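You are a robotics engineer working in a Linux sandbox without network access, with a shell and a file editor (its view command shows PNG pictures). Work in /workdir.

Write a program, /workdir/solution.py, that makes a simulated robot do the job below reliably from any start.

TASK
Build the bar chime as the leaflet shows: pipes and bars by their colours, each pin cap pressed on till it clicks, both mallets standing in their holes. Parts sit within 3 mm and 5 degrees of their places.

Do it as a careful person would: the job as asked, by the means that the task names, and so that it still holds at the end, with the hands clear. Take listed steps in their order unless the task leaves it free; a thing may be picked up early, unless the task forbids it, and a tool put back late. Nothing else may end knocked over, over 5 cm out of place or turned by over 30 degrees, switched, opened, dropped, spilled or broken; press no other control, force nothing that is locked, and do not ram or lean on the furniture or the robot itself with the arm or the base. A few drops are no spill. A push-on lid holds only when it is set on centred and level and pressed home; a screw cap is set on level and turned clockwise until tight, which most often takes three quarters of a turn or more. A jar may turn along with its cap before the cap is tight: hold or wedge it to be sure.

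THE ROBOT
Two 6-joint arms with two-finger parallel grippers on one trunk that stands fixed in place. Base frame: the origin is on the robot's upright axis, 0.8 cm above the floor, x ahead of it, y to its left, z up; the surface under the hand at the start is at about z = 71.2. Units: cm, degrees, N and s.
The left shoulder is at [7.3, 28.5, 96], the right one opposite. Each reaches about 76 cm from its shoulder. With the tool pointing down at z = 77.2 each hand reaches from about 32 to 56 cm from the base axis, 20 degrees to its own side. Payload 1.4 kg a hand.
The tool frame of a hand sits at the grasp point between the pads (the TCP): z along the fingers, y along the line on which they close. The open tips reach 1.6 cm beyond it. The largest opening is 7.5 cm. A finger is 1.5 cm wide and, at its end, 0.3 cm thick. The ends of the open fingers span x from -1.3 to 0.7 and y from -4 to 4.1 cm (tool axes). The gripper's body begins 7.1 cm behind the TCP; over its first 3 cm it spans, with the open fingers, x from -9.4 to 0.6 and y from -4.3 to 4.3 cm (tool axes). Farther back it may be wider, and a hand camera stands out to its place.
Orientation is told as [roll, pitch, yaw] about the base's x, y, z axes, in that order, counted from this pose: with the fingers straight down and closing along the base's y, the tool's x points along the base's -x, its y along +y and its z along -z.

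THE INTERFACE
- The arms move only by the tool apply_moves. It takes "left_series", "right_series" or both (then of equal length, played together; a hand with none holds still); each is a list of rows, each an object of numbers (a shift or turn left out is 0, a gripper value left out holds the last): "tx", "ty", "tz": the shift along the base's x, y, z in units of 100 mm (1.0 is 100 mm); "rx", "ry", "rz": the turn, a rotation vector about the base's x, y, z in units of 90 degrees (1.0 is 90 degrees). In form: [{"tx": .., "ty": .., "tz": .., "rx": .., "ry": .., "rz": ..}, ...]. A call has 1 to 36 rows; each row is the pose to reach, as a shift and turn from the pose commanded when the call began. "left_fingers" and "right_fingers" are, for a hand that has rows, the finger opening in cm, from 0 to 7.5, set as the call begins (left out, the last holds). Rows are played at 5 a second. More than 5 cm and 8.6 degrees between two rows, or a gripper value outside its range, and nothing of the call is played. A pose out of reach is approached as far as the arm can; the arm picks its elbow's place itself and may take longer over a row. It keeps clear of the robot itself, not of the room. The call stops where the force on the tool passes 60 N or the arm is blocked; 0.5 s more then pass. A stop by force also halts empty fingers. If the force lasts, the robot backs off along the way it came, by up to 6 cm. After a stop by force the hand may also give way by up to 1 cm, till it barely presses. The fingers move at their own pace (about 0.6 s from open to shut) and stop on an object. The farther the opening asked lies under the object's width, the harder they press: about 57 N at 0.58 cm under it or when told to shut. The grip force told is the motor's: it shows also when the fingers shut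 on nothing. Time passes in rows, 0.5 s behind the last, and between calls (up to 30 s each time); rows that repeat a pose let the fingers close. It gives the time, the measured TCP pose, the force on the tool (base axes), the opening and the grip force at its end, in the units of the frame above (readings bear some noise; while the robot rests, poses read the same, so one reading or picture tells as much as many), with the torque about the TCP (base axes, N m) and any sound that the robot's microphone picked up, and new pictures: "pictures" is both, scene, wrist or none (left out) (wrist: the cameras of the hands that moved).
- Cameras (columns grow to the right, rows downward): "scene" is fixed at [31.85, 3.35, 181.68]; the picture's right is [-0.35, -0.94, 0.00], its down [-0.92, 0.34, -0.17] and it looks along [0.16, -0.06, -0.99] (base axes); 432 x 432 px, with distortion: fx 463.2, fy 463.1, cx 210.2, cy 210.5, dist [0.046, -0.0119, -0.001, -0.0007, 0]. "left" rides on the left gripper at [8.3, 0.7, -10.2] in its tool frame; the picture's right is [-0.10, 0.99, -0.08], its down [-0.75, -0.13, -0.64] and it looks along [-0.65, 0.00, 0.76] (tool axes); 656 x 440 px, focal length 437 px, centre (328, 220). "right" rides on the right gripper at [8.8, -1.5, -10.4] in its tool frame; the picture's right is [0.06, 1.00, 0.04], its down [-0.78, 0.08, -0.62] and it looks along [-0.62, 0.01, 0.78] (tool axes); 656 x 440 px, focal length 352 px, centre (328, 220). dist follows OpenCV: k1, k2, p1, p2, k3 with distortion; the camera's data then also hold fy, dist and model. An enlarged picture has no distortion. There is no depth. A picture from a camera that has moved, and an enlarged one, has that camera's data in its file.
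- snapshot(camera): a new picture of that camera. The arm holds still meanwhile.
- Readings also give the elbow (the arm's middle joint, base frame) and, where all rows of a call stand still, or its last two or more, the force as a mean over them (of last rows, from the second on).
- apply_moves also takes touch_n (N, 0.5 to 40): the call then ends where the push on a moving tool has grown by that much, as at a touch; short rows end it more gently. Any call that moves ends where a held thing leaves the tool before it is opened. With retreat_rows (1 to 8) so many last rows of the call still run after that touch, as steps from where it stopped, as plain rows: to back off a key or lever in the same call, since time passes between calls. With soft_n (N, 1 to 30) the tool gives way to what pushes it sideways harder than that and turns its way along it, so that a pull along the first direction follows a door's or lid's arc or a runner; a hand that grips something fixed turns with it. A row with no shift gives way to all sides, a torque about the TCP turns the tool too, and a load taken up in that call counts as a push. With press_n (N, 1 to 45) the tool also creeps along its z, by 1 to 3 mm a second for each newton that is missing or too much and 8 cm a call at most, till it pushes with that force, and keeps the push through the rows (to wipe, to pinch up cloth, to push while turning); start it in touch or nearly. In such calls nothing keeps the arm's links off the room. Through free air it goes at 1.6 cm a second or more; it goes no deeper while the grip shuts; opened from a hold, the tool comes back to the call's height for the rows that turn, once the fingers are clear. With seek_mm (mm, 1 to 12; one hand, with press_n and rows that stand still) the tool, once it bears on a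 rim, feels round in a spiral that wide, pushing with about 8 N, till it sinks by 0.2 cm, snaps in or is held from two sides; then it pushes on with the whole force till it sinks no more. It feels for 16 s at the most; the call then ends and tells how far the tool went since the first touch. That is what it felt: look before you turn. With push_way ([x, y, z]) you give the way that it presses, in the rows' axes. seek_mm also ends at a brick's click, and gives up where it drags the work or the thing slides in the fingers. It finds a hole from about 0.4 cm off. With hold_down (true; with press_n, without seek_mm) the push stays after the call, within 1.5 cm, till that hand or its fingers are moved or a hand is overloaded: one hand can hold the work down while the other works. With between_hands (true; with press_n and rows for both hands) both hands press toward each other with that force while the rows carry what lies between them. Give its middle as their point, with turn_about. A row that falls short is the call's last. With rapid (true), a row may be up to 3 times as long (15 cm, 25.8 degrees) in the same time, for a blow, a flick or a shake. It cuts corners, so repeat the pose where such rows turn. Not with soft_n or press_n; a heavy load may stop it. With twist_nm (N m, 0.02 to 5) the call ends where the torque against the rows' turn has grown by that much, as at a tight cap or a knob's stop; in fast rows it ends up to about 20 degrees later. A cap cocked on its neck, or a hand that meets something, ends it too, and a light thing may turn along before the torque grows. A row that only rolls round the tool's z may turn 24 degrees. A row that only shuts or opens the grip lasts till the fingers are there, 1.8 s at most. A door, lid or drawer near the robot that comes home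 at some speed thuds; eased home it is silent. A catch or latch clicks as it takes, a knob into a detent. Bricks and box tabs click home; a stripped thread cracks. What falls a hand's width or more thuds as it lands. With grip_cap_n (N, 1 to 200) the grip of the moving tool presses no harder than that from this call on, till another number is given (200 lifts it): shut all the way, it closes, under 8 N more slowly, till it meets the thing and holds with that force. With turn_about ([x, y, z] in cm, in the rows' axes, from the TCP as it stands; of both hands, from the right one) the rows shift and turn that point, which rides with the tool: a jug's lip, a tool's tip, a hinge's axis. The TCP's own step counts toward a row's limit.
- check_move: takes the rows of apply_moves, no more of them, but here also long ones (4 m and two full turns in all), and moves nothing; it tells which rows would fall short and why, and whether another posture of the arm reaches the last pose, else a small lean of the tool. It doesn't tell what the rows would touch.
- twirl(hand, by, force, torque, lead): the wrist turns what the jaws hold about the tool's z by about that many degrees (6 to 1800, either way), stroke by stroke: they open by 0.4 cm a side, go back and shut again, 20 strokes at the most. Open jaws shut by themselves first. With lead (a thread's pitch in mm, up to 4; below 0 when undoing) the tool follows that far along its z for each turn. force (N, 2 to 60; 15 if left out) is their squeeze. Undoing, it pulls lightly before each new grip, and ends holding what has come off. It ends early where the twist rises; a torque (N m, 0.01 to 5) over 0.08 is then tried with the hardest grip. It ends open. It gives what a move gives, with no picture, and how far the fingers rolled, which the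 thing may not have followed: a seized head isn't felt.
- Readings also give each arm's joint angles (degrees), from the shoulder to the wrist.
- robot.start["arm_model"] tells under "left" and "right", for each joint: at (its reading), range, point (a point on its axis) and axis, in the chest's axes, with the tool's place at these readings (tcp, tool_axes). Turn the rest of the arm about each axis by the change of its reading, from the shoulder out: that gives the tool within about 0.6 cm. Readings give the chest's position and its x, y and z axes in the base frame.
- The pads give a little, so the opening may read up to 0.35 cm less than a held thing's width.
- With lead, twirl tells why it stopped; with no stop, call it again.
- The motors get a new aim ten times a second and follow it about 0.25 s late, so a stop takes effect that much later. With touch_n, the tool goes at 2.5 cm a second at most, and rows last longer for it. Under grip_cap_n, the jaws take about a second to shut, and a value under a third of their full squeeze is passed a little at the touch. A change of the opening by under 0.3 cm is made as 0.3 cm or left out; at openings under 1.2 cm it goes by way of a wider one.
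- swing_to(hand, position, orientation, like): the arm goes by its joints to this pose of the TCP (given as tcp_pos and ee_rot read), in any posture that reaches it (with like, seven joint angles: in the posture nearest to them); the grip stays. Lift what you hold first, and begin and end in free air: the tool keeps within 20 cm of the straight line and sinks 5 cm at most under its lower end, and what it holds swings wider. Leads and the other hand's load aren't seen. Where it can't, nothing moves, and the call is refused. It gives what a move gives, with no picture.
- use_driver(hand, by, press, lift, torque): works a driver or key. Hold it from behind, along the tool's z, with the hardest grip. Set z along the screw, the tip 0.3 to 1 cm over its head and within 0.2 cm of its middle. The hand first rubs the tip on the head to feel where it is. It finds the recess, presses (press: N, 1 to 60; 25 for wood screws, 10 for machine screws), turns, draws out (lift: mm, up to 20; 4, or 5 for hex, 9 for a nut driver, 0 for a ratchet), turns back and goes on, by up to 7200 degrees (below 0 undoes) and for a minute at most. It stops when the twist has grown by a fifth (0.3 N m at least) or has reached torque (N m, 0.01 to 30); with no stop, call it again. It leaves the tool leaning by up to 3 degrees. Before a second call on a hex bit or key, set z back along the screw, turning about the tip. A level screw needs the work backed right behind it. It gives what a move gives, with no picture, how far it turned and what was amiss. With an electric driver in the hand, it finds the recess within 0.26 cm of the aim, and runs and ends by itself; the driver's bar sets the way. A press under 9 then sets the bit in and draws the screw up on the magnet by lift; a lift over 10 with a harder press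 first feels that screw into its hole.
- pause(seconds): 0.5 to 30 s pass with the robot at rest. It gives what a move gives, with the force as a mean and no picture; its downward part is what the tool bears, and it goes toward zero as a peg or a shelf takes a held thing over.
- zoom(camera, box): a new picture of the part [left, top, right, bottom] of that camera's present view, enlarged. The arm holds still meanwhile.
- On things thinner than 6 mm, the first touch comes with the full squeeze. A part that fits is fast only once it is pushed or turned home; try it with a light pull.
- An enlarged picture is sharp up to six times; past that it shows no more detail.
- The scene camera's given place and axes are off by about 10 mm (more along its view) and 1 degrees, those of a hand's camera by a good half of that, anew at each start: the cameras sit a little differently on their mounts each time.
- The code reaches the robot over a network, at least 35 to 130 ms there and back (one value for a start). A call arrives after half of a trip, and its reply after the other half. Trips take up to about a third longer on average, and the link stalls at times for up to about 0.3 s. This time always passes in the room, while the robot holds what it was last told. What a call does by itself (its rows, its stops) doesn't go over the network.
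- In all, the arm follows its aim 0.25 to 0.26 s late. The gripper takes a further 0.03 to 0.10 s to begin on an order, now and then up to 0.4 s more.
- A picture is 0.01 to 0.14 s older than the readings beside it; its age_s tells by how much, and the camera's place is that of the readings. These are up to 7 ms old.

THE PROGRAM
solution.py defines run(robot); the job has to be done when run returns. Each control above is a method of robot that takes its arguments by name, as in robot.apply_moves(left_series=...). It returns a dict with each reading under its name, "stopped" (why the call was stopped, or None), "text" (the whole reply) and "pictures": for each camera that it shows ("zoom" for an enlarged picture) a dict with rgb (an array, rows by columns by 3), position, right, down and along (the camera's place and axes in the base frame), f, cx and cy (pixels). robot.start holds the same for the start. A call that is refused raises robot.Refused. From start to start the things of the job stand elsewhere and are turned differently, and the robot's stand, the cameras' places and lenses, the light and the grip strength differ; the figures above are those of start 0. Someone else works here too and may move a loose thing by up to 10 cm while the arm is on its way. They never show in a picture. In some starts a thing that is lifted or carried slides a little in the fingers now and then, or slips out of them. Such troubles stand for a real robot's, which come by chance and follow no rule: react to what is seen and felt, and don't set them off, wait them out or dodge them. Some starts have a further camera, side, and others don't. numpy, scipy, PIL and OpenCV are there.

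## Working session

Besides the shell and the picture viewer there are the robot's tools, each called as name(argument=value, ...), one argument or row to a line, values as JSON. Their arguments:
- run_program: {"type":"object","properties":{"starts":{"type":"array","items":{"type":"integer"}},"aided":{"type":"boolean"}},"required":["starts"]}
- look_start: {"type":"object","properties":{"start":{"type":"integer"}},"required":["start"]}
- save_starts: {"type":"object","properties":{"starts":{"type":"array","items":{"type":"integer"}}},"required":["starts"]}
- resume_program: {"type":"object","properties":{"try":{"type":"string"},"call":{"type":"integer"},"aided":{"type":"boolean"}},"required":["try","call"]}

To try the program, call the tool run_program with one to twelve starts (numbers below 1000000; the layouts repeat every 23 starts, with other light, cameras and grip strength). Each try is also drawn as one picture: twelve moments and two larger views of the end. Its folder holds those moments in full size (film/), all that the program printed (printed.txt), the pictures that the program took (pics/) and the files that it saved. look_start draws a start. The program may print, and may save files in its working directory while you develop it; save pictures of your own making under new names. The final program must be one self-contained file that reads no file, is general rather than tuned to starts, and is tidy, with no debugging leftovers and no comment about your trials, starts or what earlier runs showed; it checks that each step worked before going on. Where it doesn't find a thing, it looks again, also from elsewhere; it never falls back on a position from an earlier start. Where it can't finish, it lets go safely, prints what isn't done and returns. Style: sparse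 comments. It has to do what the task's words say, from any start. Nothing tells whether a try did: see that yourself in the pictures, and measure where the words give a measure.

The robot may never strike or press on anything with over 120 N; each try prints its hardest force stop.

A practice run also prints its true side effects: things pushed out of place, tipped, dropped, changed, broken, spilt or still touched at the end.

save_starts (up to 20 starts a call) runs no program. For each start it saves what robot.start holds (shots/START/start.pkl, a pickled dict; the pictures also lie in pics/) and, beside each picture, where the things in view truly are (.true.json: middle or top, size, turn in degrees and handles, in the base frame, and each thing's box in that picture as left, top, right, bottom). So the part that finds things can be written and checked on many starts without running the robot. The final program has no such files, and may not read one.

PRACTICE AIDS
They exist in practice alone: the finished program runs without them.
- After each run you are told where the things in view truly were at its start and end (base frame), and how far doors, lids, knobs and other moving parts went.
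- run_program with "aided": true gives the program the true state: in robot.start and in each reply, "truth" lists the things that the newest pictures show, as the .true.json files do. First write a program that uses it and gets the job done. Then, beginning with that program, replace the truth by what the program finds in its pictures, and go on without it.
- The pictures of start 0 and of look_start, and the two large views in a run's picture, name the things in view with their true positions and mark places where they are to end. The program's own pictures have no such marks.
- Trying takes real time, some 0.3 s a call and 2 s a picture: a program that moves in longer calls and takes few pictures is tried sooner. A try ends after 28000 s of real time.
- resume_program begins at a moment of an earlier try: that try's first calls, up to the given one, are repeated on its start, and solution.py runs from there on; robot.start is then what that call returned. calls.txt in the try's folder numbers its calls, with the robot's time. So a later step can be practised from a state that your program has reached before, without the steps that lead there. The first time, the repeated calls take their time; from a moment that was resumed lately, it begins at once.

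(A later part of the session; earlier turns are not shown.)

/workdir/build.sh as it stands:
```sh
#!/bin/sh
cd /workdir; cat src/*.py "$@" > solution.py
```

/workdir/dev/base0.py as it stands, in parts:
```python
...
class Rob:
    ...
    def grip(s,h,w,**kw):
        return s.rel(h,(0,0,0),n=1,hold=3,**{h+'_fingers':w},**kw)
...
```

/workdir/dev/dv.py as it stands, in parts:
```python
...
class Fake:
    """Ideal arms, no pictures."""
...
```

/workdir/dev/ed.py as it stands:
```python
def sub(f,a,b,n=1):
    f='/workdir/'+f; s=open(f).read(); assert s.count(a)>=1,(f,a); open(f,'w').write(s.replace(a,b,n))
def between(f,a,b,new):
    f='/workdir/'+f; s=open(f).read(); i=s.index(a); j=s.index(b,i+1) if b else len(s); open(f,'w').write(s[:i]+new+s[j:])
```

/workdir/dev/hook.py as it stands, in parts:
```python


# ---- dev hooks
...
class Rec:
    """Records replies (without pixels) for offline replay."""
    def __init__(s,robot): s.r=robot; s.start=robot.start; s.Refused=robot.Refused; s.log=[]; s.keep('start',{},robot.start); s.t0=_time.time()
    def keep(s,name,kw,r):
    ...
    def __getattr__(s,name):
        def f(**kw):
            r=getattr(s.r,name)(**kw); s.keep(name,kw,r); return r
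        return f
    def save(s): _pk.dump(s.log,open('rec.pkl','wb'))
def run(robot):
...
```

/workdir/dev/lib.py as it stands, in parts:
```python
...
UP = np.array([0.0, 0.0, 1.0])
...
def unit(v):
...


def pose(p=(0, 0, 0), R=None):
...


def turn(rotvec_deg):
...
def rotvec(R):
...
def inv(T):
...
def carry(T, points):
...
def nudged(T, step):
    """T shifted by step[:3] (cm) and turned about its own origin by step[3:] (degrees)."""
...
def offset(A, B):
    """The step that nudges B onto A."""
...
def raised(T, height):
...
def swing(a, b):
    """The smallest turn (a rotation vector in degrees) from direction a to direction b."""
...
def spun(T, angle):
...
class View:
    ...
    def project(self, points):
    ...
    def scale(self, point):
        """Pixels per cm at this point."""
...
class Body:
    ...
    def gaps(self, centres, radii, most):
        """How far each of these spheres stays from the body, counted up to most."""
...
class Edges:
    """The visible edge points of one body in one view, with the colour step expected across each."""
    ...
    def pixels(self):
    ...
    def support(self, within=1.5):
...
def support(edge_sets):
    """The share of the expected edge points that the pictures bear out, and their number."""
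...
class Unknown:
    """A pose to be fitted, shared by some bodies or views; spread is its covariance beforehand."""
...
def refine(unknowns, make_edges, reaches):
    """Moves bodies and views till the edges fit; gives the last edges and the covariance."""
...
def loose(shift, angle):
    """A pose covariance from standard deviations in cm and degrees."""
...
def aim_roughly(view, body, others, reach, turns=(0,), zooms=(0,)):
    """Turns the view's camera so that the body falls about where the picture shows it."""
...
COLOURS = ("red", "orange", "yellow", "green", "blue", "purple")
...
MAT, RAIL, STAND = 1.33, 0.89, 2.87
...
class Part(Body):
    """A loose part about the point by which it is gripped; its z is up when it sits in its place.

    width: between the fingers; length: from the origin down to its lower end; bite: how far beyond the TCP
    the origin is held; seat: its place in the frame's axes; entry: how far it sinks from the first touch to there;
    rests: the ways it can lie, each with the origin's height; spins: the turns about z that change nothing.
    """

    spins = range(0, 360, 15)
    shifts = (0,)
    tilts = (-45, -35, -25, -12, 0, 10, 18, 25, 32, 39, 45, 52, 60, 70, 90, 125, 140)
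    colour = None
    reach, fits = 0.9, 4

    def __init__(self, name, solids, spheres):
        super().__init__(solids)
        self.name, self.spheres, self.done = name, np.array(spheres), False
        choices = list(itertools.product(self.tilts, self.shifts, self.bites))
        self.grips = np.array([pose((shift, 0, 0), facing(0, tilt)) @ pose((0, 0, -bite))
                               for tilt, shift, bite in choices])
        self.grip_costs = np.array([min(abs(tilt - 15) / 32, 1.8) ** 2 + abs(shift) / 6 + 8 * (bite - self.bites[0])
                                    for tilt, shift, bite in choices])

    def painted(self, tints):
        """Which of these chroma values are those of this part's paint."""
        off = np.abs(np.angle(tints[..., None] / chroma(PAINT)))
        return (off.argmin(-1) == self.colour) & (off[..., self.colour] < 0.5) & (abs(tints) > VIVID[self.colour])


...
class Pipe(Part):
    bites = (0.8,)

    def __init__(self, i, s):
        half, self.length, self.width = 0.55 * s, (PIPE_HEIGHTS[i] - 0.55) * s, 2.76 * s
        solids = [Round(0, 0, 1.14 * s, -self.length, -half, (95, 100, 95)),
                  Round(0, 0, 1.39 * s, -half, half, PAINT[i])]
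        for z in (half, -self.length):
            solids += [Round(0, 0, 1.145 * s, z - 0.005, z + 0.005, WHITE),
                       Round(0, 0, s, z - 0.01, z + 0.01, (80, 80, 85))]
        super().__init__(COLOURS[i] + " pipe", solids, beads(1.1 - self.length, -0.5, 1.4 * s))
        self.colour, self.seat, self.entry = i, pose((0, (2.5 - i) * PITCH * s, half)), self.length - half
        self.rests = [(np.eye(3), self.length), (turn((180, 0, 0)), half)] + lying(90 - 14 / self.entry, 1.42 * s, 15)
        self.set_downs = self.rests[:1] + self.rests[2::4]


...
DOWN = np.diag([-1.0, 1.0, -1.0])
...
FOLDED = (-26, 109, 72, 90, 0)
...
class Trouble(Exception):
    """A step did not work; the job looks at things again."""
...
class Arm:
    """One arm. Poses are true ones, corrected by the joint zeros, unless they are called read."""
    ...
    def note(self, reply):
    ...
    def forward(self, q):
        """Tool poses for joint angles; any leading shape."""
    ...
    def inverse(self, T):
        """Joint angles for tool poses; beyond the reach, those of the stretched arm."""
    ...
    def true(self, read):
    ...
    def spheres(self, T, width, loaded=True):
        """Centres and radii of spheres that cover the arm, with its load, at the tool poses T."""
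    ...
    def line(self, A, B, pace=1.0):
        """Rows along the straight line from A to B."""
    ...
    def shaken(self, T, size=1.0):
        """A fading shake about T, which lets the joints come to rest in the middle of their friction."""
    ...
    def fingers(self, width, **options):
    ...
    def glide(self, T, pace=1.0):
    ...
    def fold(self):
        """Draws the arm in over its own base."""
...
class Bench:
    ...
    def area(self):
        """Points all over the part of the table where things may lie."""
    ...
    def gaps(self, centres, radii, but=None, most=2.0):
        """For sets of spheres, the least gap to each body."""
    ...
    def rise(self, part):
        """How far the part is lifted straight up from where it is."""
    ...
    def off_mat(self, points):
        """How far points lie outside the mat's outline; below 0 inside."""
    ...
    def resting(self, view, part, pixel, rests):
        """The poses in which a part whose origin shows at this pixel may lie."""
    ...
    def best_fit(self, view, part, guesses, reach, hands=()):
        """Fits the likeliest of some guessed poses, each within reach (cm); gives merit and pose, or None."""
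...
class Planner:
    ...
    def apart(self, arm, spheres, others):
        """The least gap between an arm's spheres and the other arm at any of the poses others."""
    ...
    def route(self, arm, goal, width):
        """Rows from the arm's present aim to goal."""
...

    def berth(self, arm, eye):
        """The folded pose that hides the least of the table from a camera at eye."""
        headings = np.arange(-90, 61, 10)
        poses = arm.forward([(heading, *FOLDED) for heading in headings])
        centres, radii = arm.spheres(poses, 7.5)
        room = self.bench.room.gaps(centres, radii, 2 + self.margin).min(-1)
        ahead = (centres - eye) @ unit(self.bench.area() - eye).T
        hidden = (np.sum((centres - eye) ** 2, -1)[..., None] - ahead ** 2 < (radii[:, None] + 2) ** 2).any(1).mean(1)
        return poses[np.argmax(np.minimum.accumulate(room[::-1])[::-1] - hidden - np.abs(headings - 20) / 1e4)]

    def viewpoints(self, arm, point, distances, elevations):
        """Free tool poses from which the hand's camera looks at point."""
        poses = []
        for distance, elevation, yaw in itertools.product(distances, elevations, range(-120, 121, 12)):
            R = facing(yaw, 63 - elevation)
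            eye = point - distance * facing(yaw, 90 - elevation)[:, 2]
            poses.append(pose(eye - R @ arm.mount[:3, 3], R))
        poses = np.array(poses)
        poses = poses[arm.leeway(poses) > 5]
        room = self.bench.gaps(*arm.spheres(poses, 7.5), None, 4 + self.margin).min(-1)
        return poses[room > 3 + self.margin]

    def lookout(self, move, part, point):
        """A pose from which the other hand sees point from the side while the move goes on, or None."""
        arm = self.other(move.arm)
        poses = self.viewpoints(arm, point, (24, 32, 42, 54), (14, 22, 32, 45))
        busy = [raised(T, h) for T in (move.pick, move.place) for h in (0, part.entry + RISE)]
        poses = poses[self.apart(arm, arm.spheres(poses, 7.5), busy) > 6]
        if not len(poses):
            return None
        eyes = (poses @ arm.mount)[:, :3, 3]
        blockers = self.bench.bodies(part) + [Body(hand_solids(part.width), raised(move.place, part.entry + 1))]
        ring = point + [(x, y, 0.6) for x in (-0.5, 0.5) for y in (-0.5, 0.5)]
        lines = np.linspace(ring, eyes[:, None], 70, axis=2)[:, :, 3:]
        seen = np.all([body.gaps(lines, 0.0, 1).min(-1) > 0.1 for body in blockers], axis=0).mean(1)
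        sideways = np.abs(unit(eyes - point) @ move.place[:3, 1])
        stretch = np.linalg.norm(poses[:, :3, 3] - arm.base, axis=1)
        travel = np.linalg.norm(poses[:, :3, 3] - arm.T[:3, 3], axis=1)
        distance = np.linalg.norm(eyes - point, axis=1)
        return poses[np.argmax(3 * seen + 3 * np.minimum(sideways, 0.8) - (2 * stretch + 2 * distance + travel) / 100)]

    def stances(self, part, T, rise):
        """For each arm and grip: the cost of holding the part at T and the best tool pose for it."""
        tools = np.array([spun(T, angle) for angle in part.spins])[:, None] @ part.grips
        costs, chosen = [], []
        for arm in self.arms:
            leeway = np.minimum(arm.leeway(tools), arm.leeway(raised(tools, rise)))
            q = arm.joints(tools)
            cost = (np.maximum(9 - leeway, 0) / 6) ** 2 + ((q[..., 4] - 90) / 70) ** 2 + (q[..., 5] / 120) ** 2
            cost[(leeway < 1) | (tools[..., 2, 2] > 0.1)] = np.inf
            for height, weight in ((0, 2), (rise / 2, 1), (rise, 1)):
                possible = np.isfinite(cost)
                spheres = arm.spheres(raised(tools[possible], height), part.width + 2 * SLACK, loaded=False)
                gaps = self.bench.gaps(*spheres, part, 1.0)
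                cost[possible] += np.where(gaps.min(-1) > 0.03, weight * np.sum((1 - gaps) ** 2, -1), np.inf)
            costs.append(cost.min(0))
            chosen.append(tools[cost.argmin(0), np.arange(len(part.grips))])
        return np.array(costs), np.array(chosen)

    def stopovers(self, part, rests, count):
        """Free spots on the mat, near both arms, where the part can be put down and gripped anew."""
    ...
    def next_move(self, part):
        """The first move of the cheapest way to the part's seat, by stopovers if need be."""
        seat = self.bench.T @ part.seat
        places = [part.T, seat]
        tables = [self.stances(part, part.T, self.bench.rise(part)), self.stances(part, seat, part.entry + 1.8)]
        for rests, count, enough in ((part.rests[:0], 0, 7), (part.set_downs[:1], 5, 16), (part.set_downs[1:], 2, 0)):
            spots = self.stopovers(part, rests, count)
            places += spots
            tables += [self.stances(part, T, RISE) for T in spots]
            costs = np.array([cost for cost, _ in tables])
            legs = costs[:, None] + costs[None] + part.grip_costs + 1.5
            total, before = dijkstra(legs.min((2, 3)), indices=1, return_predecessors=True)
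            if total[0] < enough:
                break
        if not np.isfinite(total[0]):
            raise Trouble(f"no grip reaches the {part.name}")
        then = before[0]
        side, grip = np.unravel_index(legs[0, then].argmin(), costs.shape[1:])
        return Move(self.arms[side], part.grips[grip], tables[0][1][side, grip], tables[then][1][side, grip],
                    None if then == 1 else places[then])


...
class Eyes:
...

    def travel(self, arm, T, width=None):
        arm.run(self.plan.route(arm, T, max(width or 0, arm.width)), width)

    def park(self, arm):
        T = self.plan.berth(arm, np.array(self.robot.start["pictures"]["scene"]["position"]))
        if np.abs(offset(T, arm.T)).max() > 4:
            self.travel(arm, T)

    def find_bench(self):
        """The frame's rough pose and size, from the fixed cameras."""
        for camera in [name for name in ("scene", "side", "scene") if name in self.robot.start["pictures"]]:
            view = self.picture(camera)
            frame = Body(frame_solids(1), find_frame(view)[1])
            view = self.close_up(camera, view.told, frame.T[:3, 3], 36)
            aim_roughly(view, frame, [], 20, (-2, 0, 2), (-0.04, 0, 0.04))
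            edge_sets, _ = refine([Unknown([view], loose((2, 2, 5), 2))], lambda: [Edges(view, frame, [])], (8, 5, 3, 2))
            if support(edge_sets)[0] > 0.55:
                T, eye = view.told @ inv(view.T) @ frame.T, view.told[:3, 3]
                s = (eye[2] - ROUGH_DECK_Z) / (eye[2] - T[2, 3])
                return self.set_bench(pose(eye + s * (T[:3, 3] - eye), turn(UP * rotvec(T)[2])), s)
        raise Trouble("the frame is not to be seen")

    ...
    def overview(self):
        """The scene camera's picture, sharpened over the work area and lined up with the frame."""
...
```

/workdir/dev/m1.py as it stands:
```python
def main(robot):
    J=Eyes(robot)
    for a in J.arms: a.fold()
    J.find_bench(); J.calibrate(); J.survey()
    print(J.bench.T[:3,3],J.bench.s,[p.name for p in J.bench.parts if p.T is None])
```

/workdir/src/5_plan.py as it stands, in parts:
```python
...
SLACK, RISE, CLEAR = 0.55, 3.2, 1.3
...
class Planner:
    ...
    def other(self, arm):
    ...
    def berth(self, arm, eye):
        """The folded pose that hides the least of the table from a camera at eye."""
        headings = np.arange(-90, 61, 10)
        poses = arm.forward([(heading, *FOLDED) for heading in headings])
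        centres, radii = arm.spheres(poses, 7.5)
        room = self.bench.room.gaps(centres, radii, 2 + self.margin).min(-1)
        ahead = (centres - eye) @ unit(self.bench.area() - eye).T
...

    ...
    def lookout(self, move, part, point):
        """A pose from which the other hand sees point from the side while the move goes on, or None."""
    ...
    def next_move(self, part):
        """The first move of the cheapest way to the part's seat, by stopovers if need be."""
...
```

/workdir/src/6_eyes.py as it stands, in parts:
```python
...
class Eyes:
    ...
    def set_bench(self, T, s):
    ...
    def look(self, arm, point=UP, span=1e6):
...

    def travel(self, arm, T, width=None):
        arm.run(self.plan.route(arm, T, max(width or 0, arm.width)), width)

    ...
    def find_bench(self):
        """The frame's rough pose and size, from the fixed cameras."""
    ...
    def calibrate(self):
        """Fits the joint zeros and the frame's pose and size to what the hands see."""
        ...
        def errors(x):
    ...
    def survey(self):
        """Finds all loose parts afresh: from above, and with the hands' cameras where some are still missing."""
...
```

```bash
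cd /workdir/dev; python3 - <<'E'
from ed import *
sub('src/5_plan.py','np.arange(-90, 61, 10)','np.arange(-90, 31, 10)')
sub('src/6_eyes.py','''    def travel(self''','''    def hands(self):
        return [arm.hand() for arm in self.arms]

    def travel(self''')
open('/workdir/src/6_eyes.py','a').write('''
    def locate(self, arm, part):
        """Finds a loose part with the hand's camera, about where it is thought to lie."""
        view = self.look(arm, part.T[:3, 3], 4 + 2.5 * np.linalg.norm(part.high - part.low))
        guesses = [part.T]
        if isinstance(part, Cap):
            guesses = self.bench.resting(view, part, view.project(part.T[:3, 3]), part.rests)
        found = self.bench.best_fit(view, part, guesses, 1.0, self.hands())
        if not found:
            raise Trouble(f"the {part.name} is not where it was")
        part.T = found[1]

    def sight_load(self, arm, views):
        """Fits the held part and the cameras to these pictures, of which the first is the holding hand's."""
        part, frame, hands = arm.load, self.bench.frame, self.hands()
        hand, bodies = hands[self.arms.index(arm)], self.bench.bodies() + hands

        def edges(*subjects):
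            hand.T = views[0].T @ inv(arm.mount)
            return [Edges(view, body, bodies, limit=500) for body in subjects for view in views]

        part.T = arm.T @ arm.hold
        cameras = [Unknown([view], loose(0.2, 0.4)) for view in views]
        for view in views:
            aim_roughly(view, frame, bodies, 0.5 * view.scale(part.T[:3, 3]))
        refine(cameras, lambda: edges(frame), (6, 3))
        part.T = hand.T @ arm.hold
        axes = block_diag(hand.T[:3, :3], hand.T[:3, :3])
        load = Unknown([part], axes @ loose((0.3, 0.15, 0.3), (2, 4, 2)) @ axes.T)
        edge_sets, spread = refine([load] + cameras, lambda: edges(part, frame), (10, 7, 4, 3, 2))
        arm.hold = inv(hand.T) @ part.T
        return edge_sets, spread[:6, :6]
''')
open('/workdir/src/7_job.py','w').write('''

# ---------------------------------------------------------------- the job

class Job(Eyes):
    def pick(self, move, part):
        arm, opening = move.arm, part.width + 2 * SLACK
        self.travel(arm, raised(move.pick, RISE), opening)
        arm.fingers(opening)
        self.locate(arm, part)
        planned = move.pick @ inv(move.grip)
        part.T = min((spun(part.T, angle) for angle in part.spins), key=lambda T: np.abs(offset(T, planned)[3:]).sum())
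        T = part.T @ move.grip
        above = raised(T, 2.4)
        arm.run(arm.line(arm.true(arm.aim), above) + arm.shaken(above) + arm.line(above, T, 0.5))
        arm.fingers(0)
        if abs(arm.width - part.width) > 0.5:
            raise Trouble(f"the {part.name} is not in the fingers")
        hold = inv(arm.T) @ part.T
        arm.load, arm.hold = part, nudged(hold, np.r_[0, -hold[1, 3], 0, swing(hold[:3, 1], (0, 1, 0))])
        arm.glide(raised(T, self.bench.rise(part)))
''')
open('/workdir/dev/hook.py','a').write('''
def state(J):
    return dict(call=len(REC.log)-1+getattr(REC,'first',0),F=J.bench.T,s=J.bench.s,scene=J.scene,tints=getattr(J,'tints',None),
        parts=[(p.T,p.done,p.seat) for p in J.bench.parts],
        arms=[(a.zero,a.mount,a.aim,a.hold,a.load and J.bench.parts.index(a.load)) for a in J.arms])
def keep(J,name,**more):
    S=state(J); S.update(more); _pk.dump(S,open(f'st_{name}.pkl','wb')); print('kept',name,'call',S['call'])
def restore(robot,d,name):
    S=_pk.load(open(f'{d}/st_{name}.pkl','rb')); now=robot.start; robot.first=S['call']
    robot.start=_pk.load(open(f"/workdir/shots/{d.split('start')[-1]}/start.pkl",'rb'))
    J=Job(robot); J.set_bench(S['F'],S['s']); J.scene=S['scene']; J.bench.unseen=[]
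    if S.get('tints'): J.tints=S['tints']
    for p,v in zip(J.bench.parts,S['parts']): p.T,p.done,p.seat=v
    if 'left_tcp_pos' not in now: now=robot.pause(seconds=0.5)
    for a,v in zip(J.arms,S['arms']):
        a.zero,a.mount,a.aim,a.hold,k=v; a.load=None if k is None else J.bench.parts[k]; a.note(now)
    return J,S
def extra(r): return [l for l in r['text'].split('\\n') if not l.startswith(('left_','right_','chest','time_s')) and 'joints allow' not in l]
def overlay(name,Es):
    views=list(dict.fromkeys(E.view for E in Es)); ims=[]
    for v in views:
        im=np.clip(v.rgb,0,255).astype(np.uint8).copy()
        for E in Es:
            if E.view is v:
                ok=(E.weight>.25)&(np.abs(E.errors())<1.5)
                for p,o in zip(E.pixels(),ok): cv2.circle(im,tuple(int(x) for x in np.round(p*16)),9,(0,255,255) if o else (255,0,255),-1,cv2.LINE_AA,4)
        ims.append(cv2.resize(im,(int(im.shape[1]*440/im.shape[0]),440)))
    cv2.imwrite(name+'.png',np.hstack(ims)[...,::-1])
''')
open('/workdir/dev/m2.py','w').write('''def main(robot):
    J=Job(robot)
    for a in J.arms: a.fold()
    J.find_bench(); J.calibrate(); J.survey()
    B=J.bench
    print(B.T[:3,3],B.s,[p.name for p in B.parts if p.T is None]); keep(J,'survey')
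    part=next(p for p in B.pipes[2:] if p.T is not None and J.plan.next_move(p).target is None)
    move=J.plan.next_move(part); arm=move.arm; w=J.plan.other(arm)
    print(part.name,arm.side,rotvec(move.grip@pose(R=DOWN)),arm.inverse(move.pick),arm.inverse(move.place))
    target=move.place@inv(move.grip); point=carry(target,(0,0,part.entry-part.length))
    J.travel(w,J.plan.lookout(move,part,point))
    J.pick(move,part); print('width',arm.width,'hold',offset(arm.hold,inv(move.grip)))
    above=raised(target,part.entry+1)
    J.travel(arm,above@inv(arm.hold)); arm.run(arm.shaken(above@inv(arm.hold)))
    for k in range(3):
        Es,C=J.sight_load(arm,[J.look(arm),J.look(w,point+UP*2,14)]); overlay(f'o{k}',Es)
        print(k,[round(E.support(),2) for E in Es],'off',offset(part.T,above),'sd',np.sqrt(np.diag(C)),'hold',offset(arm.hold,inv(move.grip)),'lag',offset(arm.read,arm.aim))
        hold=inv(arm.T)@part.T
        if k<2: arm.run(arm.shaken(above@inv(hold)))
    keep(J,'above',target=target,hold=hold)
''')
E
cd ..; ./build.sh dev/hook.py dev/m2.py
```

```text
(no output)
```

run_program(
  starts=[0,7],
)

```text
start 0: the program ran to its end; ended at 81 s after 57 calls; force stops 0; side effects: none; picture: runs/009_start0/film.png
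truly, at the start (base frame, cm): red collared pipe middle [51.0, -21.6, 76.2], turned 129.0 degrees; red tone bar middle [36.2, 27.7, 73.9], turned -77.0 degrees; orange collared pipe middle [44.9, -17.2, 75.8], turned 15.0 degrees; orange tone bar middle [33.6, 38.5, 73.9], turned -77.0 degrees; yellow collared pipe middle [52.0, -26.5, 75.4], turned -105.0 degrees; yellow tone bar middle [37.5, 22.3, 73.9], turned -77.0 degrees; green collared pipe middle [44.3, -24.9, 74.9], turned 45.0 degrees; green tone bar middle [34.9, 33.1, 73.9], turned -77.0 degrees; blue collared pipe middle [57.3, -32.7, 74.7], turned -78.0 degrees; blue tone bar middle [41.0, 1.9, 73.9], turned -164.0 degrees; purple collared pipe middle [48.1, -32.6, 74.3], turned 22.0 degrees; purple tone bar middle [36.0, 1.3, 73.9], turned -167.0 degrees; chime mallet middle [59.6, -17.4, 81.2], turned -77.0 degrees; chime mallet middle [61.6, -26.0, 81.2], turned -77.0 degrees; pin cap middle [33.4, -15.8, 71.9], turned 47.0 degrees; pin cap middle [41.0, -18.4, 73.2], turned -14.0 degrees
truly, at the end (base frame, cm): red collared pipe middle [51.0, -21.6, 76.2], turned 129.0 degrees; red tone bar middle [36.2, 27.7, 73.9], turned -77.0 degrees; orange collared pipe middle [44.9, -17.2, 75.8], turned 15.0 degrees; orange tone bar middle [33.6, 38.5, 73.9], turned -77.0 degrees; yellow collared pipe middle [52.0, -26.5, 75.4], turned -105.0 degrees; yellow tone bar middle [37.5, 22.3, 73.9], turned -77.0 degrees; green collared pipe middle [44.3, -24.9, 74.9], turned 45.0 degrees; green tone bar middle [34.9, 33.1, 73.9], turned -77.0 degrees; blue collared pipe middle [57.3, -32.7, 74.7], turned -78.0 degrees; blue tone bar middle [41.0, 1.9, 73.9], turned -164.0 degrees; purple collared pipe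 middle [48.1, -32.6, 74.3], turned 22.0 degrees; purple tone bar middle [36.0, 1.3, 73.9], turned -167.0 degrees; chime mallet middle [59.6, -17.4, 81.2], turned -77.0 degrees; chime mallet middle [61.6, -26.0, 81.2], turned -77.0 degrees; pin cap middle [33.4, -15.8, 71.9], turned 47.0 degrees; pin cap middle [41.0, -18.4, 73.2], turned -14.0 degrees
[55.5   6.4  80.06] 1.005125489155784 []
Traceback (most recent call last):
  File "solution.py", line 1450, in run
    try: main(REC)
         ~~~~^^^^^
  File "solution.py", line 1486, in main
    print(B.T[:3,3],B.s,[p.name for p in B.parts if p.T is None]); keep(J,'survey')
                                                                   ~~~~^^^^^^^^^^^^
  File "solution.py", line 1459, in keep
    S=state(J); S.update(more); _pk.dump(S,open(f'st_{name}.pkl','wb')); print('kept',name,'call',S['call'])
  File "solution.py", line 1455, in state
    return dict(call=len(REC.log)-1+getattr(REC,'first',0),F=J.bench.T,s=J.bench.s,scene=J.scene,tints=getattr(J,'tints',None),
                     ~~~~~~~~~~~~~~^~~~~~~~~~~~~~~~~~~~~~~
TypeError: unsupported operand type(s) for +: 'int' and 'function'

calls 58 real 82 cpu 28 MB 235

start 7: the program ran to its end; ended at 81 s after 61 calls; force stops 0; side effects: none; picture: runs/009_start7/film.png
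truly, at the start (base frame, cm): red collared pipe middle [52.8, -11.0, 77.0], turned -163.0 degrees; red tone bar middle [33.6, 51.4, 74.5], turned -79.0 degrees; orange collared pipe middle [50.5, -2.4, 76.5], turned -158.0 degrees; orange tone bar middle [31.3, 62.7, 74.5], turned -79.0 degrees; yellow collared pipe middle [52.0, 8.9, 76.1], turned 103.0 degrees; yellow tone bar middle [34.7, 45.8, 74.5], turned -79.0 degrees; green collared pipe middle [44.8, -11.5, 75.6], turned -165.0 degrees; green tone bar middle [32.4, 57.1, 74.5], turned -79.0 degrees; blue collared pipe middle [44.0, -4.8, 75.3], turned 59.0 degrees; blue tone bar middle [38.3, 25.1, 74.5], turned -169.0 degrees; purple collared pipe middle [43.4, 6.9, 74.9], turned 74.0 degrees; purple tone bar middle [33.1, 25.1, 74.5], turned -175.0 degrees; chime mallet middle [56.3, 3.3, 82.1], turned -79.0 degrees; chime mallet middle [58.0, -5.4, 82.1], turned -79.0 degrees; pin cap middle [33.8, 6.1, 73.8], turned 16.0 degrees; pin cap middle [30.1, 4.2, 72.4], turned -51.0 degrees
truly, at the end (base frame, cm): red collared pipe middle [52.8, -11.0, 77.0], turned -163.0 degrees; red tone bar middle [33.6, 51.4, 74.5], turned -79.0 degrees; orange collared pipe middle [50.5, -2.4, 76.5], turned -158.0 degrees; orange tone bar middle [31.3, 62.7, 74.5], turned -79.0 degrees; yellow collared pipe middle [52.0, 8.9, 76.1], turned 103.0 degrees; yellow tone bar middle [34.7, 45.8, 74.5], turned -79.0 degrees; green collared pipe middle [44.8, -11.5, 75.6], turned -165.0 degrees; green tone bar middle [32.4, 57.1, 74.5], turned -79.0 degrees; blue collared pipe middle [44.0, -4.8, 75.3], turned 59.0 degrees; blue tone bar middle [38.3, 25.1, 74.5], turned -169.0 degrees; purple collared pipe middle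 [43.4, 6.9, 74.9], turned 74.0 degrees; purple tone bar middle [33.1, 25.1, 74.5], turned -175.0 degrees; chime mallet middle [56.3, 3.3, 82.1], turned -79.0 degrees; chime mallet middle [58.0, -5.4, 82.1], turned -79.0 degrees; pin cap middle [33.8, 6.1, 73.8], turned 16.0 degrees; pin cap middle [30.1, 4.2, 72.4], turned -51.0 degrees
[51.7  27.38 80.99] 1.0431783412727829 ['orange bar', 'blue bar']
Traceback (most recent call last):
  File "solution.py", line 1450, in run
    try: main(REC)
         ~~~~^^^^^
  File "solution.py", line 1486, in main
    print(B.T[:3,3],B.s,[p.name for p in B.parts if p.T is None]); keep(J,'survey')
                                                                   ~~~~^^^^^^^^^^^^
  File "solution.py", line 1459, in keep
    S=state(J); S.update(more); _pk.dump(S,open(f'st_{name}.pkl','wb')); print('kept',name,'call',S['call'])
  File "solution.py", line 1455, in state
    return dict(call=len(REC.log)-1+getattr(REC,'first',0),F=J.bench.T,s=J.bench.s,scene=J.scene,tints=getattr(J,'tints',None),
                     ~~~~~~~~~~~~~~^~~~~~~~~~~~~~~~~~~~~~~
TypeError: unsupported operand type(s) for +: 'int' and 'function'

calls 62 real 86 cpu 30 MB 311
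```

```bash
cd /workdir/dev; python3 - <<'E'
from ed import *
sub('dev/hook.py',"def __init__(s,robot): s.r=robot;","def __init__(s,robot): s.first=0; s.r=robot;")
sub('dev/hook.py',"s.keep(name,kw,r); return r","s.keep(name,kw,r)\n            if 'leant' in r.get('text',''): print('LEANT',len(s.log)-1,extra(r))\n            return r")
E
cd ..; ./build.sh dev/hook.py dev/m2.py
```

```text
(no output)
```

run_program(
  starts=[9],
)

```text
start 9: the program ran to its end; ended at 82 s after 62 calls; force stops 0; side effects: none; picture: runs/010_start9/film.png
truly, at the start (base frame, cm): red collared pipe middle [51.3, -17.0, 76.1], turned -140.0 degrees; red tone bar middle [36.9, 37.9, 73.8], turned -82.0 degrees; orange collared pipe middle [52.4, -10.7, 75.7], turned -14.0 degrees; orange tone bar middle [35.4, 48.8, 73.8], turned -82.0 degrees; yellow collared pipe middle [51.4, -21.7, 75.3], turned -78.0 degrees; yellow tone bar middle [37.7, 32.5, 73.8], turned -82.0 degrees; green collared pipe middle [43.8, -20.4, 74.8], turned -82.0 degrees; green tone bar middle [36.2, 43.4, 73.8], turned -82.0 degrees; blue collared pipe middle [39.0, -13.2, 74.6], turned -94.0 degrees; blue tone bar middle [40.0, 12.8, 73.8], turned -172.0 degrees; purple collared pipe middle [37.6, -3.2, 74.2], turned -119.0 degrees; purple tone bar middle [34.4, 12.0, 73.8], turned 8.0 degrees; chime mallet middle [55.9, -8.5, 81.0], turned -82.0 degrees; chime mallet middle [57.1, -17.3, 81.0], turned -82.0 degrees; pin cap middle [27.3, 1.4, 71.8], turned 144.0 degrees; pin cap middle [35.5, -5.9, 73.1], turned -105.0 degrees
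truly, at the end (base frame, cm): red collared pipe middle [51.3, -17.0, 76.1], turned -140.0 degrees; red tone bar middle [36.9, 37.9, 73.8], turned -82.0 degrees; orange collared pipe middle [52.4, -10.7, 75.7], turned -14.0 degrees; orange tone bar middle [35.4, 48.8, 73.8], turned -82.0 degrees; yellow collared pipe middle [51.4, -21.7, 75.3], turned -78.0 degrees; yellow tone bar middle [37.7, 32.5, 73.8], turned -82.0 degrees; green collared pipe middle [43.8, -20.4, 74.8], turned -82.0 degrees; green tone bar middle [36.2, 43.4, 73.8], turned -82.0 degrees; blue collared pipe middle [39.0, -13.2, 74.6], turned -94.0 degrees; blue tone bar middle [40.0, 12.8, 73.8], turned -172.0 degrees; purple collared pipe middle [37.6, -3.2, 74.2], turned -119.0 degrees; purple tone bar middle [34.4, 12.0, 73.8], turned 8.0 degrees; chime mallet middle [55.9, -8.5, 81.0], turned -82.0 degrees; chime mallet middle [57.1, -17.3, 81.0], turned -82.0 degrees; pin cap middle [27.3, 1.4, 71.8], turned 144.0 degrees; pin cap middle [35.5, -5.9, 73.1], turned -105.0 degrees
[52.84 14.44 79.88] 0.989498517588235 []
kept survey call 62
Traceback (most recent call last):
  File "solution.py", line 1452, in run
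    try: main(REC)
         ~~~~^^^^^
  File "solution.py", line 1489, in main
    part=next(p for p in B.pipes[2:] if p.T is not None and J.plan.next_move(p).target is None)
  File "solution.py", line 1489, in <genexpr>
    part=next(p for p in B.pipes[2:] if p.T is not None and J.plan.next_move(p).target is None)
                                                            ~~~~~~~~~~~~~~~~^^^
  File "solution.py", line 1215, in next_move
    raise Trouble(f"no grip reaches the {part.name}")
<run_path>.Trouble: no grip reaches the yellow pipe

calls 63 real 86 cpu 29 MB 311
```

```bash
cd /workdir/dev; cat ../src/*.py > lib.py; python3 -c "
import json;print(json.dumps(json.load(open('/workdir/shots/9/pics/000_scene.true.json')))[:700])"
cat >> dv.py <<'E'
def truth(i):
    t=json.load(open(f'/workdir/shots/{i}/pics/000_scene.true.json')); return t['things'] if isinstance(t,dict) and 'things' in t else t
def true_job(i):
    O=pickle.load(open('/workdir/dev/cal7.pkl','rb'))[i]
    J=Job(Fake(i))
    for a in J.arms: a.fold()
    J.set_bench(O['F'],O['s']); B=J.bench; B.unseen=[]; ms=list(B.mallets); cs=list(B.caps)
    for t in truth(i):
        n=t['name']; m=np.array(t['middle'],float)
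        if 'pipe' in n: p=B.pipes[COLOURS.index(n.split()[0])]; p.T=pose((*m[:2],B.mat_z+p.length))
        elif 'bar' in n: p=B.bars[COLOURS.index(n.split()[0])]; p.T=pose((*m[:2],B.mat_z+RAIL*B.s+p.length),turn((0,0,t['turn']+90)))
        elif 'mallet' in n: p=ms.pop(); p.T=pose((*m[:2],B.mat_z+p.length))
        elif 'cap' in n: p=cs.pop(); p.T=pose((*m[:2],B.mat_z+p.length-MAT*B.s*(B.off_mat(m)>0)))
    for p,xy in zip(cs,((-26,-14),(-28,-22),(-25,-33),(-27,-40))): p.T=pose(carry(B.T,(*xy,-9.12*B.s+p.length)))
    for p,s in zip(B.caps+B.mallets,B.pins+B.holes): p.seat=s
    return J
E
cat > p1.py <<'E'
from dv import *
Arm.play=fake_play
J=true_job(9); B=J.bench; P=J.plan
for part in B.pipes:
    print(part.name,[round(float(np.linalg.norm((T[:3,3]-a.base)[:2])),1) for T in (part.T,B.T@part.seat) for a in J.arms])
    print(P.stances(part,part.T,RISE)[0]); print(P.stances(part,B.T@part.seat,part.entry+1.8)[0])
print(part.tilts)
print([T[:3,3] for T in P.stopovers(part,part.set_downs[:1],5)])
E
timeout 100 python3 p1.py
```

```text
{"time_s": 0.0, "things": [{"name": "red collared pipe", "centre": [51.3, -17.0, 76.1], "size": [2.8, 2.7, 7.2], "yaw": -140.0, "tilt": 0, "foot_top_z": [72.5, 79.7], "box": [261, 158, 274, 174]}, {"name": "red tone bar", "centre": [36.9, 37.9, 73.8], "size": [2.4, 18.8, 0.8], "yaw": -82.0, "tilt": 0, "foot_top_z": [73.4, 74.2], "box": [81, 282, 132, 351]}, {"name": "orange collared pipe", "centre": [52.4, -10.7, 75.7], "size": [2.8, 2.7, 6.4], "yaw": -14.0, "tilt": 0, "foot_top_z": [72.5, 78.9], "box": [239, 166, 251, 181]}, {"name": "orange tone bar", "centre": [35.4, 48.8, 73.8], "size": [2.4, 17.8, 0.8], "yaw": -82.0, "tilt": 0, "foot_top_z": [73.4, 74.2], "box": [44, 311, 94, 378]}, {"nTraceback (most recent call last):
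  File "/workdir/dev/p1.py", line 3, in <module>
    J=true_job(9); B=J.bench; P=J.plan
  File "/workdir/dev/dv.py", line 48, in true_job
    n=t['name']; m=np.array(t['middle'],float)
                            ~^^^^^^^^^^
KeyError: 'middle'
```

```bash
cd /workdir/dev; sed -i "s/t\['middle'\]/t['centre']/; s/t\['turn'\]/t['yaw']/" dv.py; timeout 100 python3 p1.py
```

```text
red pipe [65.3, 47.1, 45.6, 71.4]
[[ inf  inf  inf  inf  inf  inf  inf  inf  inf  inf 0.27 0.   0.   0.    inf  inf  inf]
 [0.94 0.63 0.69 0.65 0.68  inf  inf 1.97 0.   0.   0.   0.   0.   0.    inf  inf  inf]]
[[inf inf inf inf inf inf inf inf inf inf inf inf inf inf inf inf inf]
 [inf inf inf inf inf inf inf inf inf inf inf inf inf inf inf inf inf]]
orange pipe [61.7, 50.3, 46.8, 68.7]
[[ inf  inf  inf  inf  inf  inf  inf  inf  inf  inf 0.31 0.04 0.01 1.09  inf  inf  inf]
 [ inf 1.92 0.79 2.11  inf  inf  inf  inf  inf 0.07 0.01 0.29 0.4  1.3   inf  inf  inf]]
[[inf inf inf inf inf inf inf inf inf inf inf inf inf inf inf inf inf]
 [inf inf inf inf inf inf inf inf inf inf inf inf inf inf inf inf inf]]
yellow pipe [68.8, 46.2, 48.3, 66.2]
[[ inf  inf  inf  inf  inf  inf  inf  inf  inf  inf  inf  inf 3.52  inf  inf  inf  inf]
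 [0.82 0.68 0.46 0.38 0.33 0.71 1.42 0.57 0.2  0.19 0.09 0.07 0.03 0.45  inf  inf  inf]]
[[inf inf inf inf inf inf inf inf inf inf inf inf inf inf inf inf inf]
 [inf inf inf inf inf inf inf inf inf inf inf inf inf inf inf inf inf]]
green pipe [63.0, 39.0, 50.1, 63.8]
[[ inf  inf  inf  inf  inf  inf  inf  inf  inf 0.23 0.01 0.01 0.08  inf  inf  inf  inf]
 [0.59 0.39 0.32 0.1  0.01 0.   0.   0.   0.   0.   0.   0.   0.    inf  inf  inf  inf]]
[[inf inf inf inf inf inf inf inf inf inf inf inf inf inf inf inf inf]
 [inf inf inf inf inf inf inf inf inf inf inf inf inf inf inf inf inf]]
blue pipe [54.4, 37.0, 52.2, 61.6]
[[1.08 0.94 0.9  1.37  inf  inf 0.39 0.01 0.01 0.01 0.01 0.01 0.15  inf  inf  inf  inf]
 [1.13 0.25 0.13 0.02 0.   0.   0.   0.   0.   0.   0.   0.   0.    inf  inf  inf  inf]]
[[inf inf inf inf inf inf inf inf inf inf inf inf inf inf inf inf inf]
 [inf inf inf inf inf inf inf inf inf inf inf inf inf inf inf inf inf]]
purple pipe [45.8, 41.4, 54.4, 59.6]
[[0.88 0.55 0.49 0.31 0.06 0.   0.   0.02 0.03 0.03 0.04 0.06 0.16  inf  inf  inf  inf]
 [1.   0.42 0.25 0.06 0.   0.   0.   0.   0.   0.   0.   0.01 0.23  inf  inf  inf  inf]]
[[inf inf inf inf inf inf inf inf inf inf inf inf inf inf inf inf inf]
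 [inf inf inf inf inf inf inf inf inf inf inf inf inf inf inf inf inf]]
(-45, -35, -25, -12, 0, 10, 18, 25, 32, 39, 45, 52, 60, 70, 90, 125, 140)
[array([34.29,  0.2 , 75.14]), array([40.44, -0.42, 75.14]), array([44.06, -4.44, 75.14]), array([ 44.93, -10.38,  75.14]), array([40.04, -8.06, 75.14])]
```

```bash
cd /workdir/dev; python3 - <<'E'
from ed import *
sub('src/2_kit.py','    colour = None\n','    colour = None\n    drop = 0.0\n')
sub('src/2_kit.py','    bites = (0.8,)\n','    bites = (0.8,)\n    drop = 0.6\n')
sub('src/5_plan.py','seat = self.bench.T @ part.seat','seat = raised(self.bench.T @ part.seat, part.drop)')
sub('src/5_plan.py','part.entry + 1.8)]','part.entry - part.drop + 1.6)]')
E
cat ../src/*.py > lib.py
cat > p2.py <<'E'
from dv import *
Arm.play=fake_play
def desc(m,part):
    k=int(np.abs(part.grips-m.grip).sum((1,2)).argmin()); t,s,b=list(itertools.product(part.tilts,part.shifts,part.bites))[k]
    return f"{m.arm.side[0]}{t}"+(f"s{s}" if s else '')+('b' if b!=part.bites[0] else '')
for i in eval(sys.argv[1]):
    t0=time.time(); J=true_job(i); B=J.bench; P=J.plan; out=[]
    for part in B.parts:
        d=[]
        try:
            for _ in range(5):
                m=P.next_move(part); a=m.arm; w=P.other(a); d.append(desc(m,part))
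                target=m.place@inv(m.grip); point=carry(target,(0,0,part.entry-part.drop-part.length))
                L=P.lookout(m,part,point) if m.target is None else None
                if L is None:
                    d[-1]+='' if m.target is not None else '?'; J.park(w)
                else: J.travel(w,L)
                J.travel(a,raised(m.pick,RISE),part.width+2*SLACK); a.glide(m.pick); a.load,a.hold=part,inv(m.grip); a.width=part.width
                a.glide(raised(m.pick,B.rise(part)))
                J.travel(a,raised(m.place,part.entry-part.drop+1 if m.target is None else 2)); a.glide(m.place); a.load=None; part.T=target; a.glide(raised(m.place,RISE))
                if m.target is None: break
        except Trouble as e:
            d.append(str(e))
            for a in J.arms: a.load=None; a.aim=a.read=a.forward([0,*FOLDED])
        part.T=B.T@part.seat; part.done=True; out.append('>'.join(d))
    print(i,' | '.join(' '.join(out[a:b]) for a,b in ((0,6),(6,12),(12,18),(18,20))),J.robot.rows,round(time.time()-t0))
E
timeout 500 python3 -u p2.py "range(12)"
```

```text
0 r52 l39? r45 r39 r39 r32 | l10s-2 l18s-2 l25s-2 l32s-2 r32s-2 r32s-2 | l18? l32>no free way for the left arm r32 r32 r25 r25 | r80 r50 1323 14
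1 l45? r52 r45 r39 r39 r32 | l18s-2 l18s-2 l18s-2 l25s-2 r39s2 r25s-2 | l0 l10 r39 r32 l25 r25b | l90? r50 1419 16
2 r0>l32 l45 r45 r39 r32 r25 | l25s-2 l25s-2 l32s-2 l32s-2 r32s-2 r25s-2 | l18 l18 r32 r32 r25 r18 | l90? r50 1463 16
3 l52? l52? l25 l25 r52 l32 | l10s-2 l18s-2 l18s-2 l18s-2 l25s-2 l39s2 | l0? l10 l32>no free way for the left arm l39>no free way for the left arm l18 l25 | l60? l50 1296 19
4 l52? l32? r45 r39 r39 r32 | l10s-2 l10s-2 l18s-2 l25s-2 l32s-2 r32s-2 | l10? l25 r32 r32 r32 r25 | r80 r50 1363 15
5 r52 r52 r45 r39 r39 r32 | l10s-2 l18s-2 l25s-2 l32s-2 l39s-2 r32s-2 | l0 l25 no grip reaches the pin cap r32 r25 r25 | r90 r50 1321 17
6 l10 l45 l18 l39 r60 l25 | l-12 l10s-2 l18s2b l0 l0s-2 l10s-2 | l0? l0? r18>l0 l39 l0? l0 | l60? l40 1503 15
7 l39? l25? l-12 l25? l18? l18 | l10s2 l10s2 l10s2 l10s-2 l10s2b l10s-2 | l10 l0 l32b>no free way for the left arm l18? l0 l10 | l50? l40 1353 18
8 l39 r52 l39? r39 l32 r32 | l10s-2 l18s-2 l18s-2 l25s-2 r32s-2 r32s-2 | l0 l18>no free way for the left arm no grip reaches the pin cap r32 l25 r25 | r90 r50 1297 17
9 l45? l45? r52 l39? l25 l25 | l10s2 l10s-2 l10s-2 l10s-2 r39s-2 l25s-2 | l0>no free way for the left arm l0>no free way for the left arm r39 r39 l10 l18 | l60? l50 1271 13
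10 l32 l45? l39? r45 l25 l25 | l10s-2 l10s-2 l10s-2 l18s-2 l18s-2 r32s-2 | l10 l0>no free way for the left arm r39 l39>no free way for the left arm l10 l18 | l60? l50 1303 18
11 l39 l60 r52 l25 l45 r45 | l10s2 l0s3.5b l10s2 l10s2 r39s-2 l25s-2 | l10 l25 r39 r39 l25 l18 | l80? l50 1360 12
```

```bash
cd /workdir/dev; python3 - <<'E'
from ed import *
between('src/5_plan.py','    def berth(','    def viewpoints','''    def berth(self, arm, eye=None):
        """The folded pose that is farthest from the other arm, or that hides the least from a camera at eye."""
        headings = np.arange(30, -91, -10)
        poses = arm.forward([(heading, *FOLDED) for heading in headings])
        centres, radii = arm.spheres(poses, 7.5)
        merit = np.minimum.accumulate(self.bench.room.gaps(centres, radii, 2 + self.margin).min(-1))
        if eye is not None:
            ahead = (centres - eye) @ unit(self.bench.area() - eye).T
            merit -= (np.sum((centres - eye) ** 2, -1)[..., None] - ahead ** 2 < (radii[:, None] + 2) ** 2).any(1).mean(1)
        return poses[np.argmax(merit - np.abs(headings + 30) / 1e4)]

''')
between('src/5_plan.py','    def lookout(','    def stances','''    def lookout(self, holder, T, point):
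        """A pose from which the other hand sees point from the side while the holder goes down to T, or None."""
        arm = self.other(holder)
        poses = self.viewpoints(arm, point, (24, 30, 37, 45, 54, 64), (14, 22, 32, 45))
        if len(poses):
            poses = poses[self.apart(arm, arm.spheres(poses, 7.5), [T, raised(holder.T, 2)]) > 4.5]
        if not len(poses):
            return None
        eyes = (poses @ arm.mount)[:, :3, 3]
        ring = point + [(x, y, 0.6) for x in (-0.5, 0.5) for y in (-0.5, 0.5)]
        lines = np.linspace(ring, eyes[:, None], 70, axis=2)[:, :, 3:]
        blockers = self.bench.bodies(holder.load) + [holder.hand()]
        seen = np.all([body.gaps(lines, 0.0, 1).min(-1) > 0.1 for body in blockers], axis=0).mean(1)
        sideways = np.abs(unit(eyes - point) @ T[:3, 1])
        stretch = np.linalg.norm(poses[:, :3, 3] - arm.base, axis=1)
        travel = np.linalg.norm(poses[:, :3, 3] - arm.T[:3, 3], axis=1)
        distance = np.linalg.norm(eyes - point, axis=1)
        return poses[np.argmax(3 * seen + 3 * np.minimum(sideways, 0.8) - (2 * stretch + 2 * distance + travel) / 100)]

''')
between('src/6_eyes.py','    def travel(','    def find_bench','''    def travel(self, arm, T, width=None):
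        arm.run(self.plan.route(arm, T, max(width or 0, arm.width)), width)

    def park(self, arm, eye=None):
        T = self.plan.berth(arm, eye)
        if np.abs(offset(T, arm.T)).max() > 4:
            self.travel(arm, T)

    def reach(self, arm, T, width=None):
        """Travels to T, after the other arm has made way if it has to."""
        other = self.plan.other(arm)
        way = arm.forward(np.linspace(arm.inverse(arm.T), arm.inverse(T), 8))
        if self.plan.apart(other, other.spheres(other.T, 7.5), [*way, raised(T, -6)]) < 6:
            self.park(other)
        self.travel(arm, T, width)

''')
sub('src/6_eyes.py','''        for arm in self.arms:
            self.park(arm)
        view = self.overview()''','''        for arm in self.arms:
            self.park(arm, np.array(self.robot.start["pictures"]["scene"]["position"]))
        view = self.overview()''')
sub('src/7_job.py','self.travel(arm, raised(move.pick','self.reach(arm, raised(move.pick')
between('dev/p2.py','                L=P.lookout','                if m.target is None: break','''                J.reach(a,raised(m.pick,RISE),part.width+2*SLACK); a.glide(m.pick); a.load,a.hold=part,inv(m.grip); a.width=part.width
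                a.glide(raised(m.pick,B.rise(part))); d[-1]+='.'
                J.reach(a,raised(m.place,part.entry-part.drop+1 if m.target is None else 2)); d[-1]=d[-1][:-1]; part.T=a.T@a.hold
                if m.target is None:
                    L=P.lookout(a,m.place,point)
                    if L is None: d[-1]+='?'
                    else: J.travel(w,L); e=(L@w.mount)[:3,3]-point; d[-1]+=f'({abs(unit(e)@m.place[:3,1]):.1f})'
                a.glide(m.place); a.load=None; part.T=target; a.width=part.width+2*SLACK; a.glide(raised(m.place,RISE))
''')
sub('dev/dv.py','zip(B.caps+B.mallets,B.pins+B.holes)','zip(sorted(B.caps,key=lambda p:-p.T[1,3])+sorted(B.mallets,key=lambda p:-p.T[1,3]),B.pins+B.holes)')
sub('dev/dv.py','((-26,-14),(-28,-22),(-25,-33),(-27,-40))','((-26,-28),(-28,-36),(-24,-33),(-24,-40))')
E
cat ../src/*.py > lib.py; timeout 500 python3 -u p2.py "range(0,12,2)" > /tmp/a & timeout 500 python3 -u p2.py "range(1,12,2)"; wait; cat /tmp/a
```

```text
1 l45(0.9) r52(0.8) r45(0.9) r39(0.9) r39(0.9) r32(1.0) | l18s-2(1.0) l18s-2(1.0) l18s-2(0.9) l25s-2(0.8) r39s2(0.8) r25s-2(1.0) | l25(0.9) r25(0.9) no grip reaches the pin cap no grip reaches the pin cap l10(0.8) l25b(0.9) | r50(0.8) l60(0.7) 1407 17
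3 l52(0.9) l52(0.9) l25(1.0) l25(1.0) r52(0.9) l32(1.0) | l10s-2(1.0) l18s-2(1.0) l18s-2(0.9) l18s-2(0.8) l25s-2(0.8) l39s2(0.8) | l18(0.8) l32(0.9) r39(1.0) r32(0.9) l18(0.8) l0(0.7) | r60(0.7) l50(0.5) 1603 15
5 r52(0.8) r52(0.9) r45(1.0) r39(0.9) r39(0.9) r32(0.9) | l10s-2(0.9) l18s-2(0.9) l25s-2(0.8) l32s-2(0.9) l39s-2(0.9) r32s-2(0.9) | r32(1.0) r25(0.9) no grip reaches the pin cap no grip reaches the pin cap l25(0.9) l18(0.9) | r50(0.7) r90(0.9) 1307 18
7 l39(0.8) l25(0.9) l-12(0.8) l25(0.9) l18(0.9) l18(0.9) | l10s2(0.9) l10s2(0.9) l10s2(0.9) l10s-2(0.9) l10s2b(0.9) l10s-2(0.9) | l0(0.9) l10(1.0) no grip reaches the pin cap no grip reaches the pin cap l0(0.9) l0(0.9) | l50(0.9) l40(0.9) 1381 18
9 l45(0.9) l45(0.9) r52(0.8) l39(0.9) l25(0.9) l25(0.9) | l10s2(0.8) l10s-2(0.8) l10s-2(0.8) l10s-2(0.8) r39s-2(1.0) l25s-2(0.9) | l18(0.8) l32(0.9) r39b(0.8) r32(0.9) l0(0.8) l0(0.8) | r50(0.7) l50(0.6) 1582 14
11 l39(0.8) l60(0.9) r52(0.9) l25(1.0) l45(0.9) r45(0.9) | l10s2(0.9) l0s3.5b(0.8) l10s2(0.8) l10s2(0.8) r39s-2(0.9) l25s-2(0.8) | l39(0.9) r39(0.8) r39(0.8) r32(0.9) l25(0.9) l10(0.9) | r60(0.6) l50(0.7) 1623 13
0 r52(0.9) l39(0.9) r45(0.9) r39(0.9) r39(0.9) r32(0.9) | l10s-2(0.9) l18s-2(0.9) l25s-2(0.8) l32s-2(0.9) r32s-2(0.9) r32s-2(0.9) | r32(1.0) r25(0.9) no grip reaches the pin cap no grip reaches the pin cap l32(0.9) l18(0.9) | r50(0.6) l70(0.8) 1352 17
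2 r0>l32(0.9) l45(0.9) r45(0.9) r39(0.9) r32(0.9) r25(0.9) | l25s-2(1.0) l25s-2(0.9) l32s-2(1.0) l32s-2(1.0) r32s-2(0.9) r25s-2(0.9) | l25(0.8) r25(1.0) no grip reaches the pin cap r32>no free way for the right arm l18(0.8) l18(0.8) | r50(0.7) l60(0.4) 1444 16
4 l52(0.9) l32(0.9) r45(0.9) r39(0.9) r39(0.9) r32(0.9) | l10s-2(1.0) l10s-2(0.9) l18s-2(0.9) l25s-2(0.8) l32s-2(0.8) r32s-2(0.9) | r32(1.0) r25(0.9) r32b(1.0) r32(0.9) r39(0.9) l0(0.9) | r50(0.6) l60(0.6) 1475 14
6 l10(0.9) l45(1.0) l18(0.9) l39(0.9) r60(0.8) l25(0.9) | l-12(0.7) l10s-2(0.8) l18s2b(0.8) l0(0.7) l0s-2(0.6) l10s-2(0.6) | l0(0.9) l32(0.9) no grip reaches the pin cap no grip reaches the pin cap l0(0.9) l0(0.9) | l60(0.8) l40(0.5) 1380 17
8 l39(0.8) r52(0.8) l39(0.9) r39(0.9) l32(0.9) r32(1.0) | l10s-2(1.0) l18s-2(0.9) l18s-2(0.9) l25s-2(0.9) r32s-2(0.9) r32s-2(0.9) | r39(0.9) r25(0.9) no grip reaches the pin cap no grip reaches the pin cap l10(0.9) l10(0.8) | r50(0.6) l60(0.6) 1470 17
10 l32(0.9) l45(0.9) l39(0.9) r45(0.9) l25(1.0) l25(1.0) | l10s-2(1.0) l10s-2(1.0) l10s-2(1.0) l18s-2(0.9) l18s-2(0.9) r32s-2(0.9) | l18(1.0) l32(0.9) no grip reaches the pin cap no grip reaches the pin cap l0(0.8) l0(0.8) | r50(0.7) l50(0.4) 1483 17
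```

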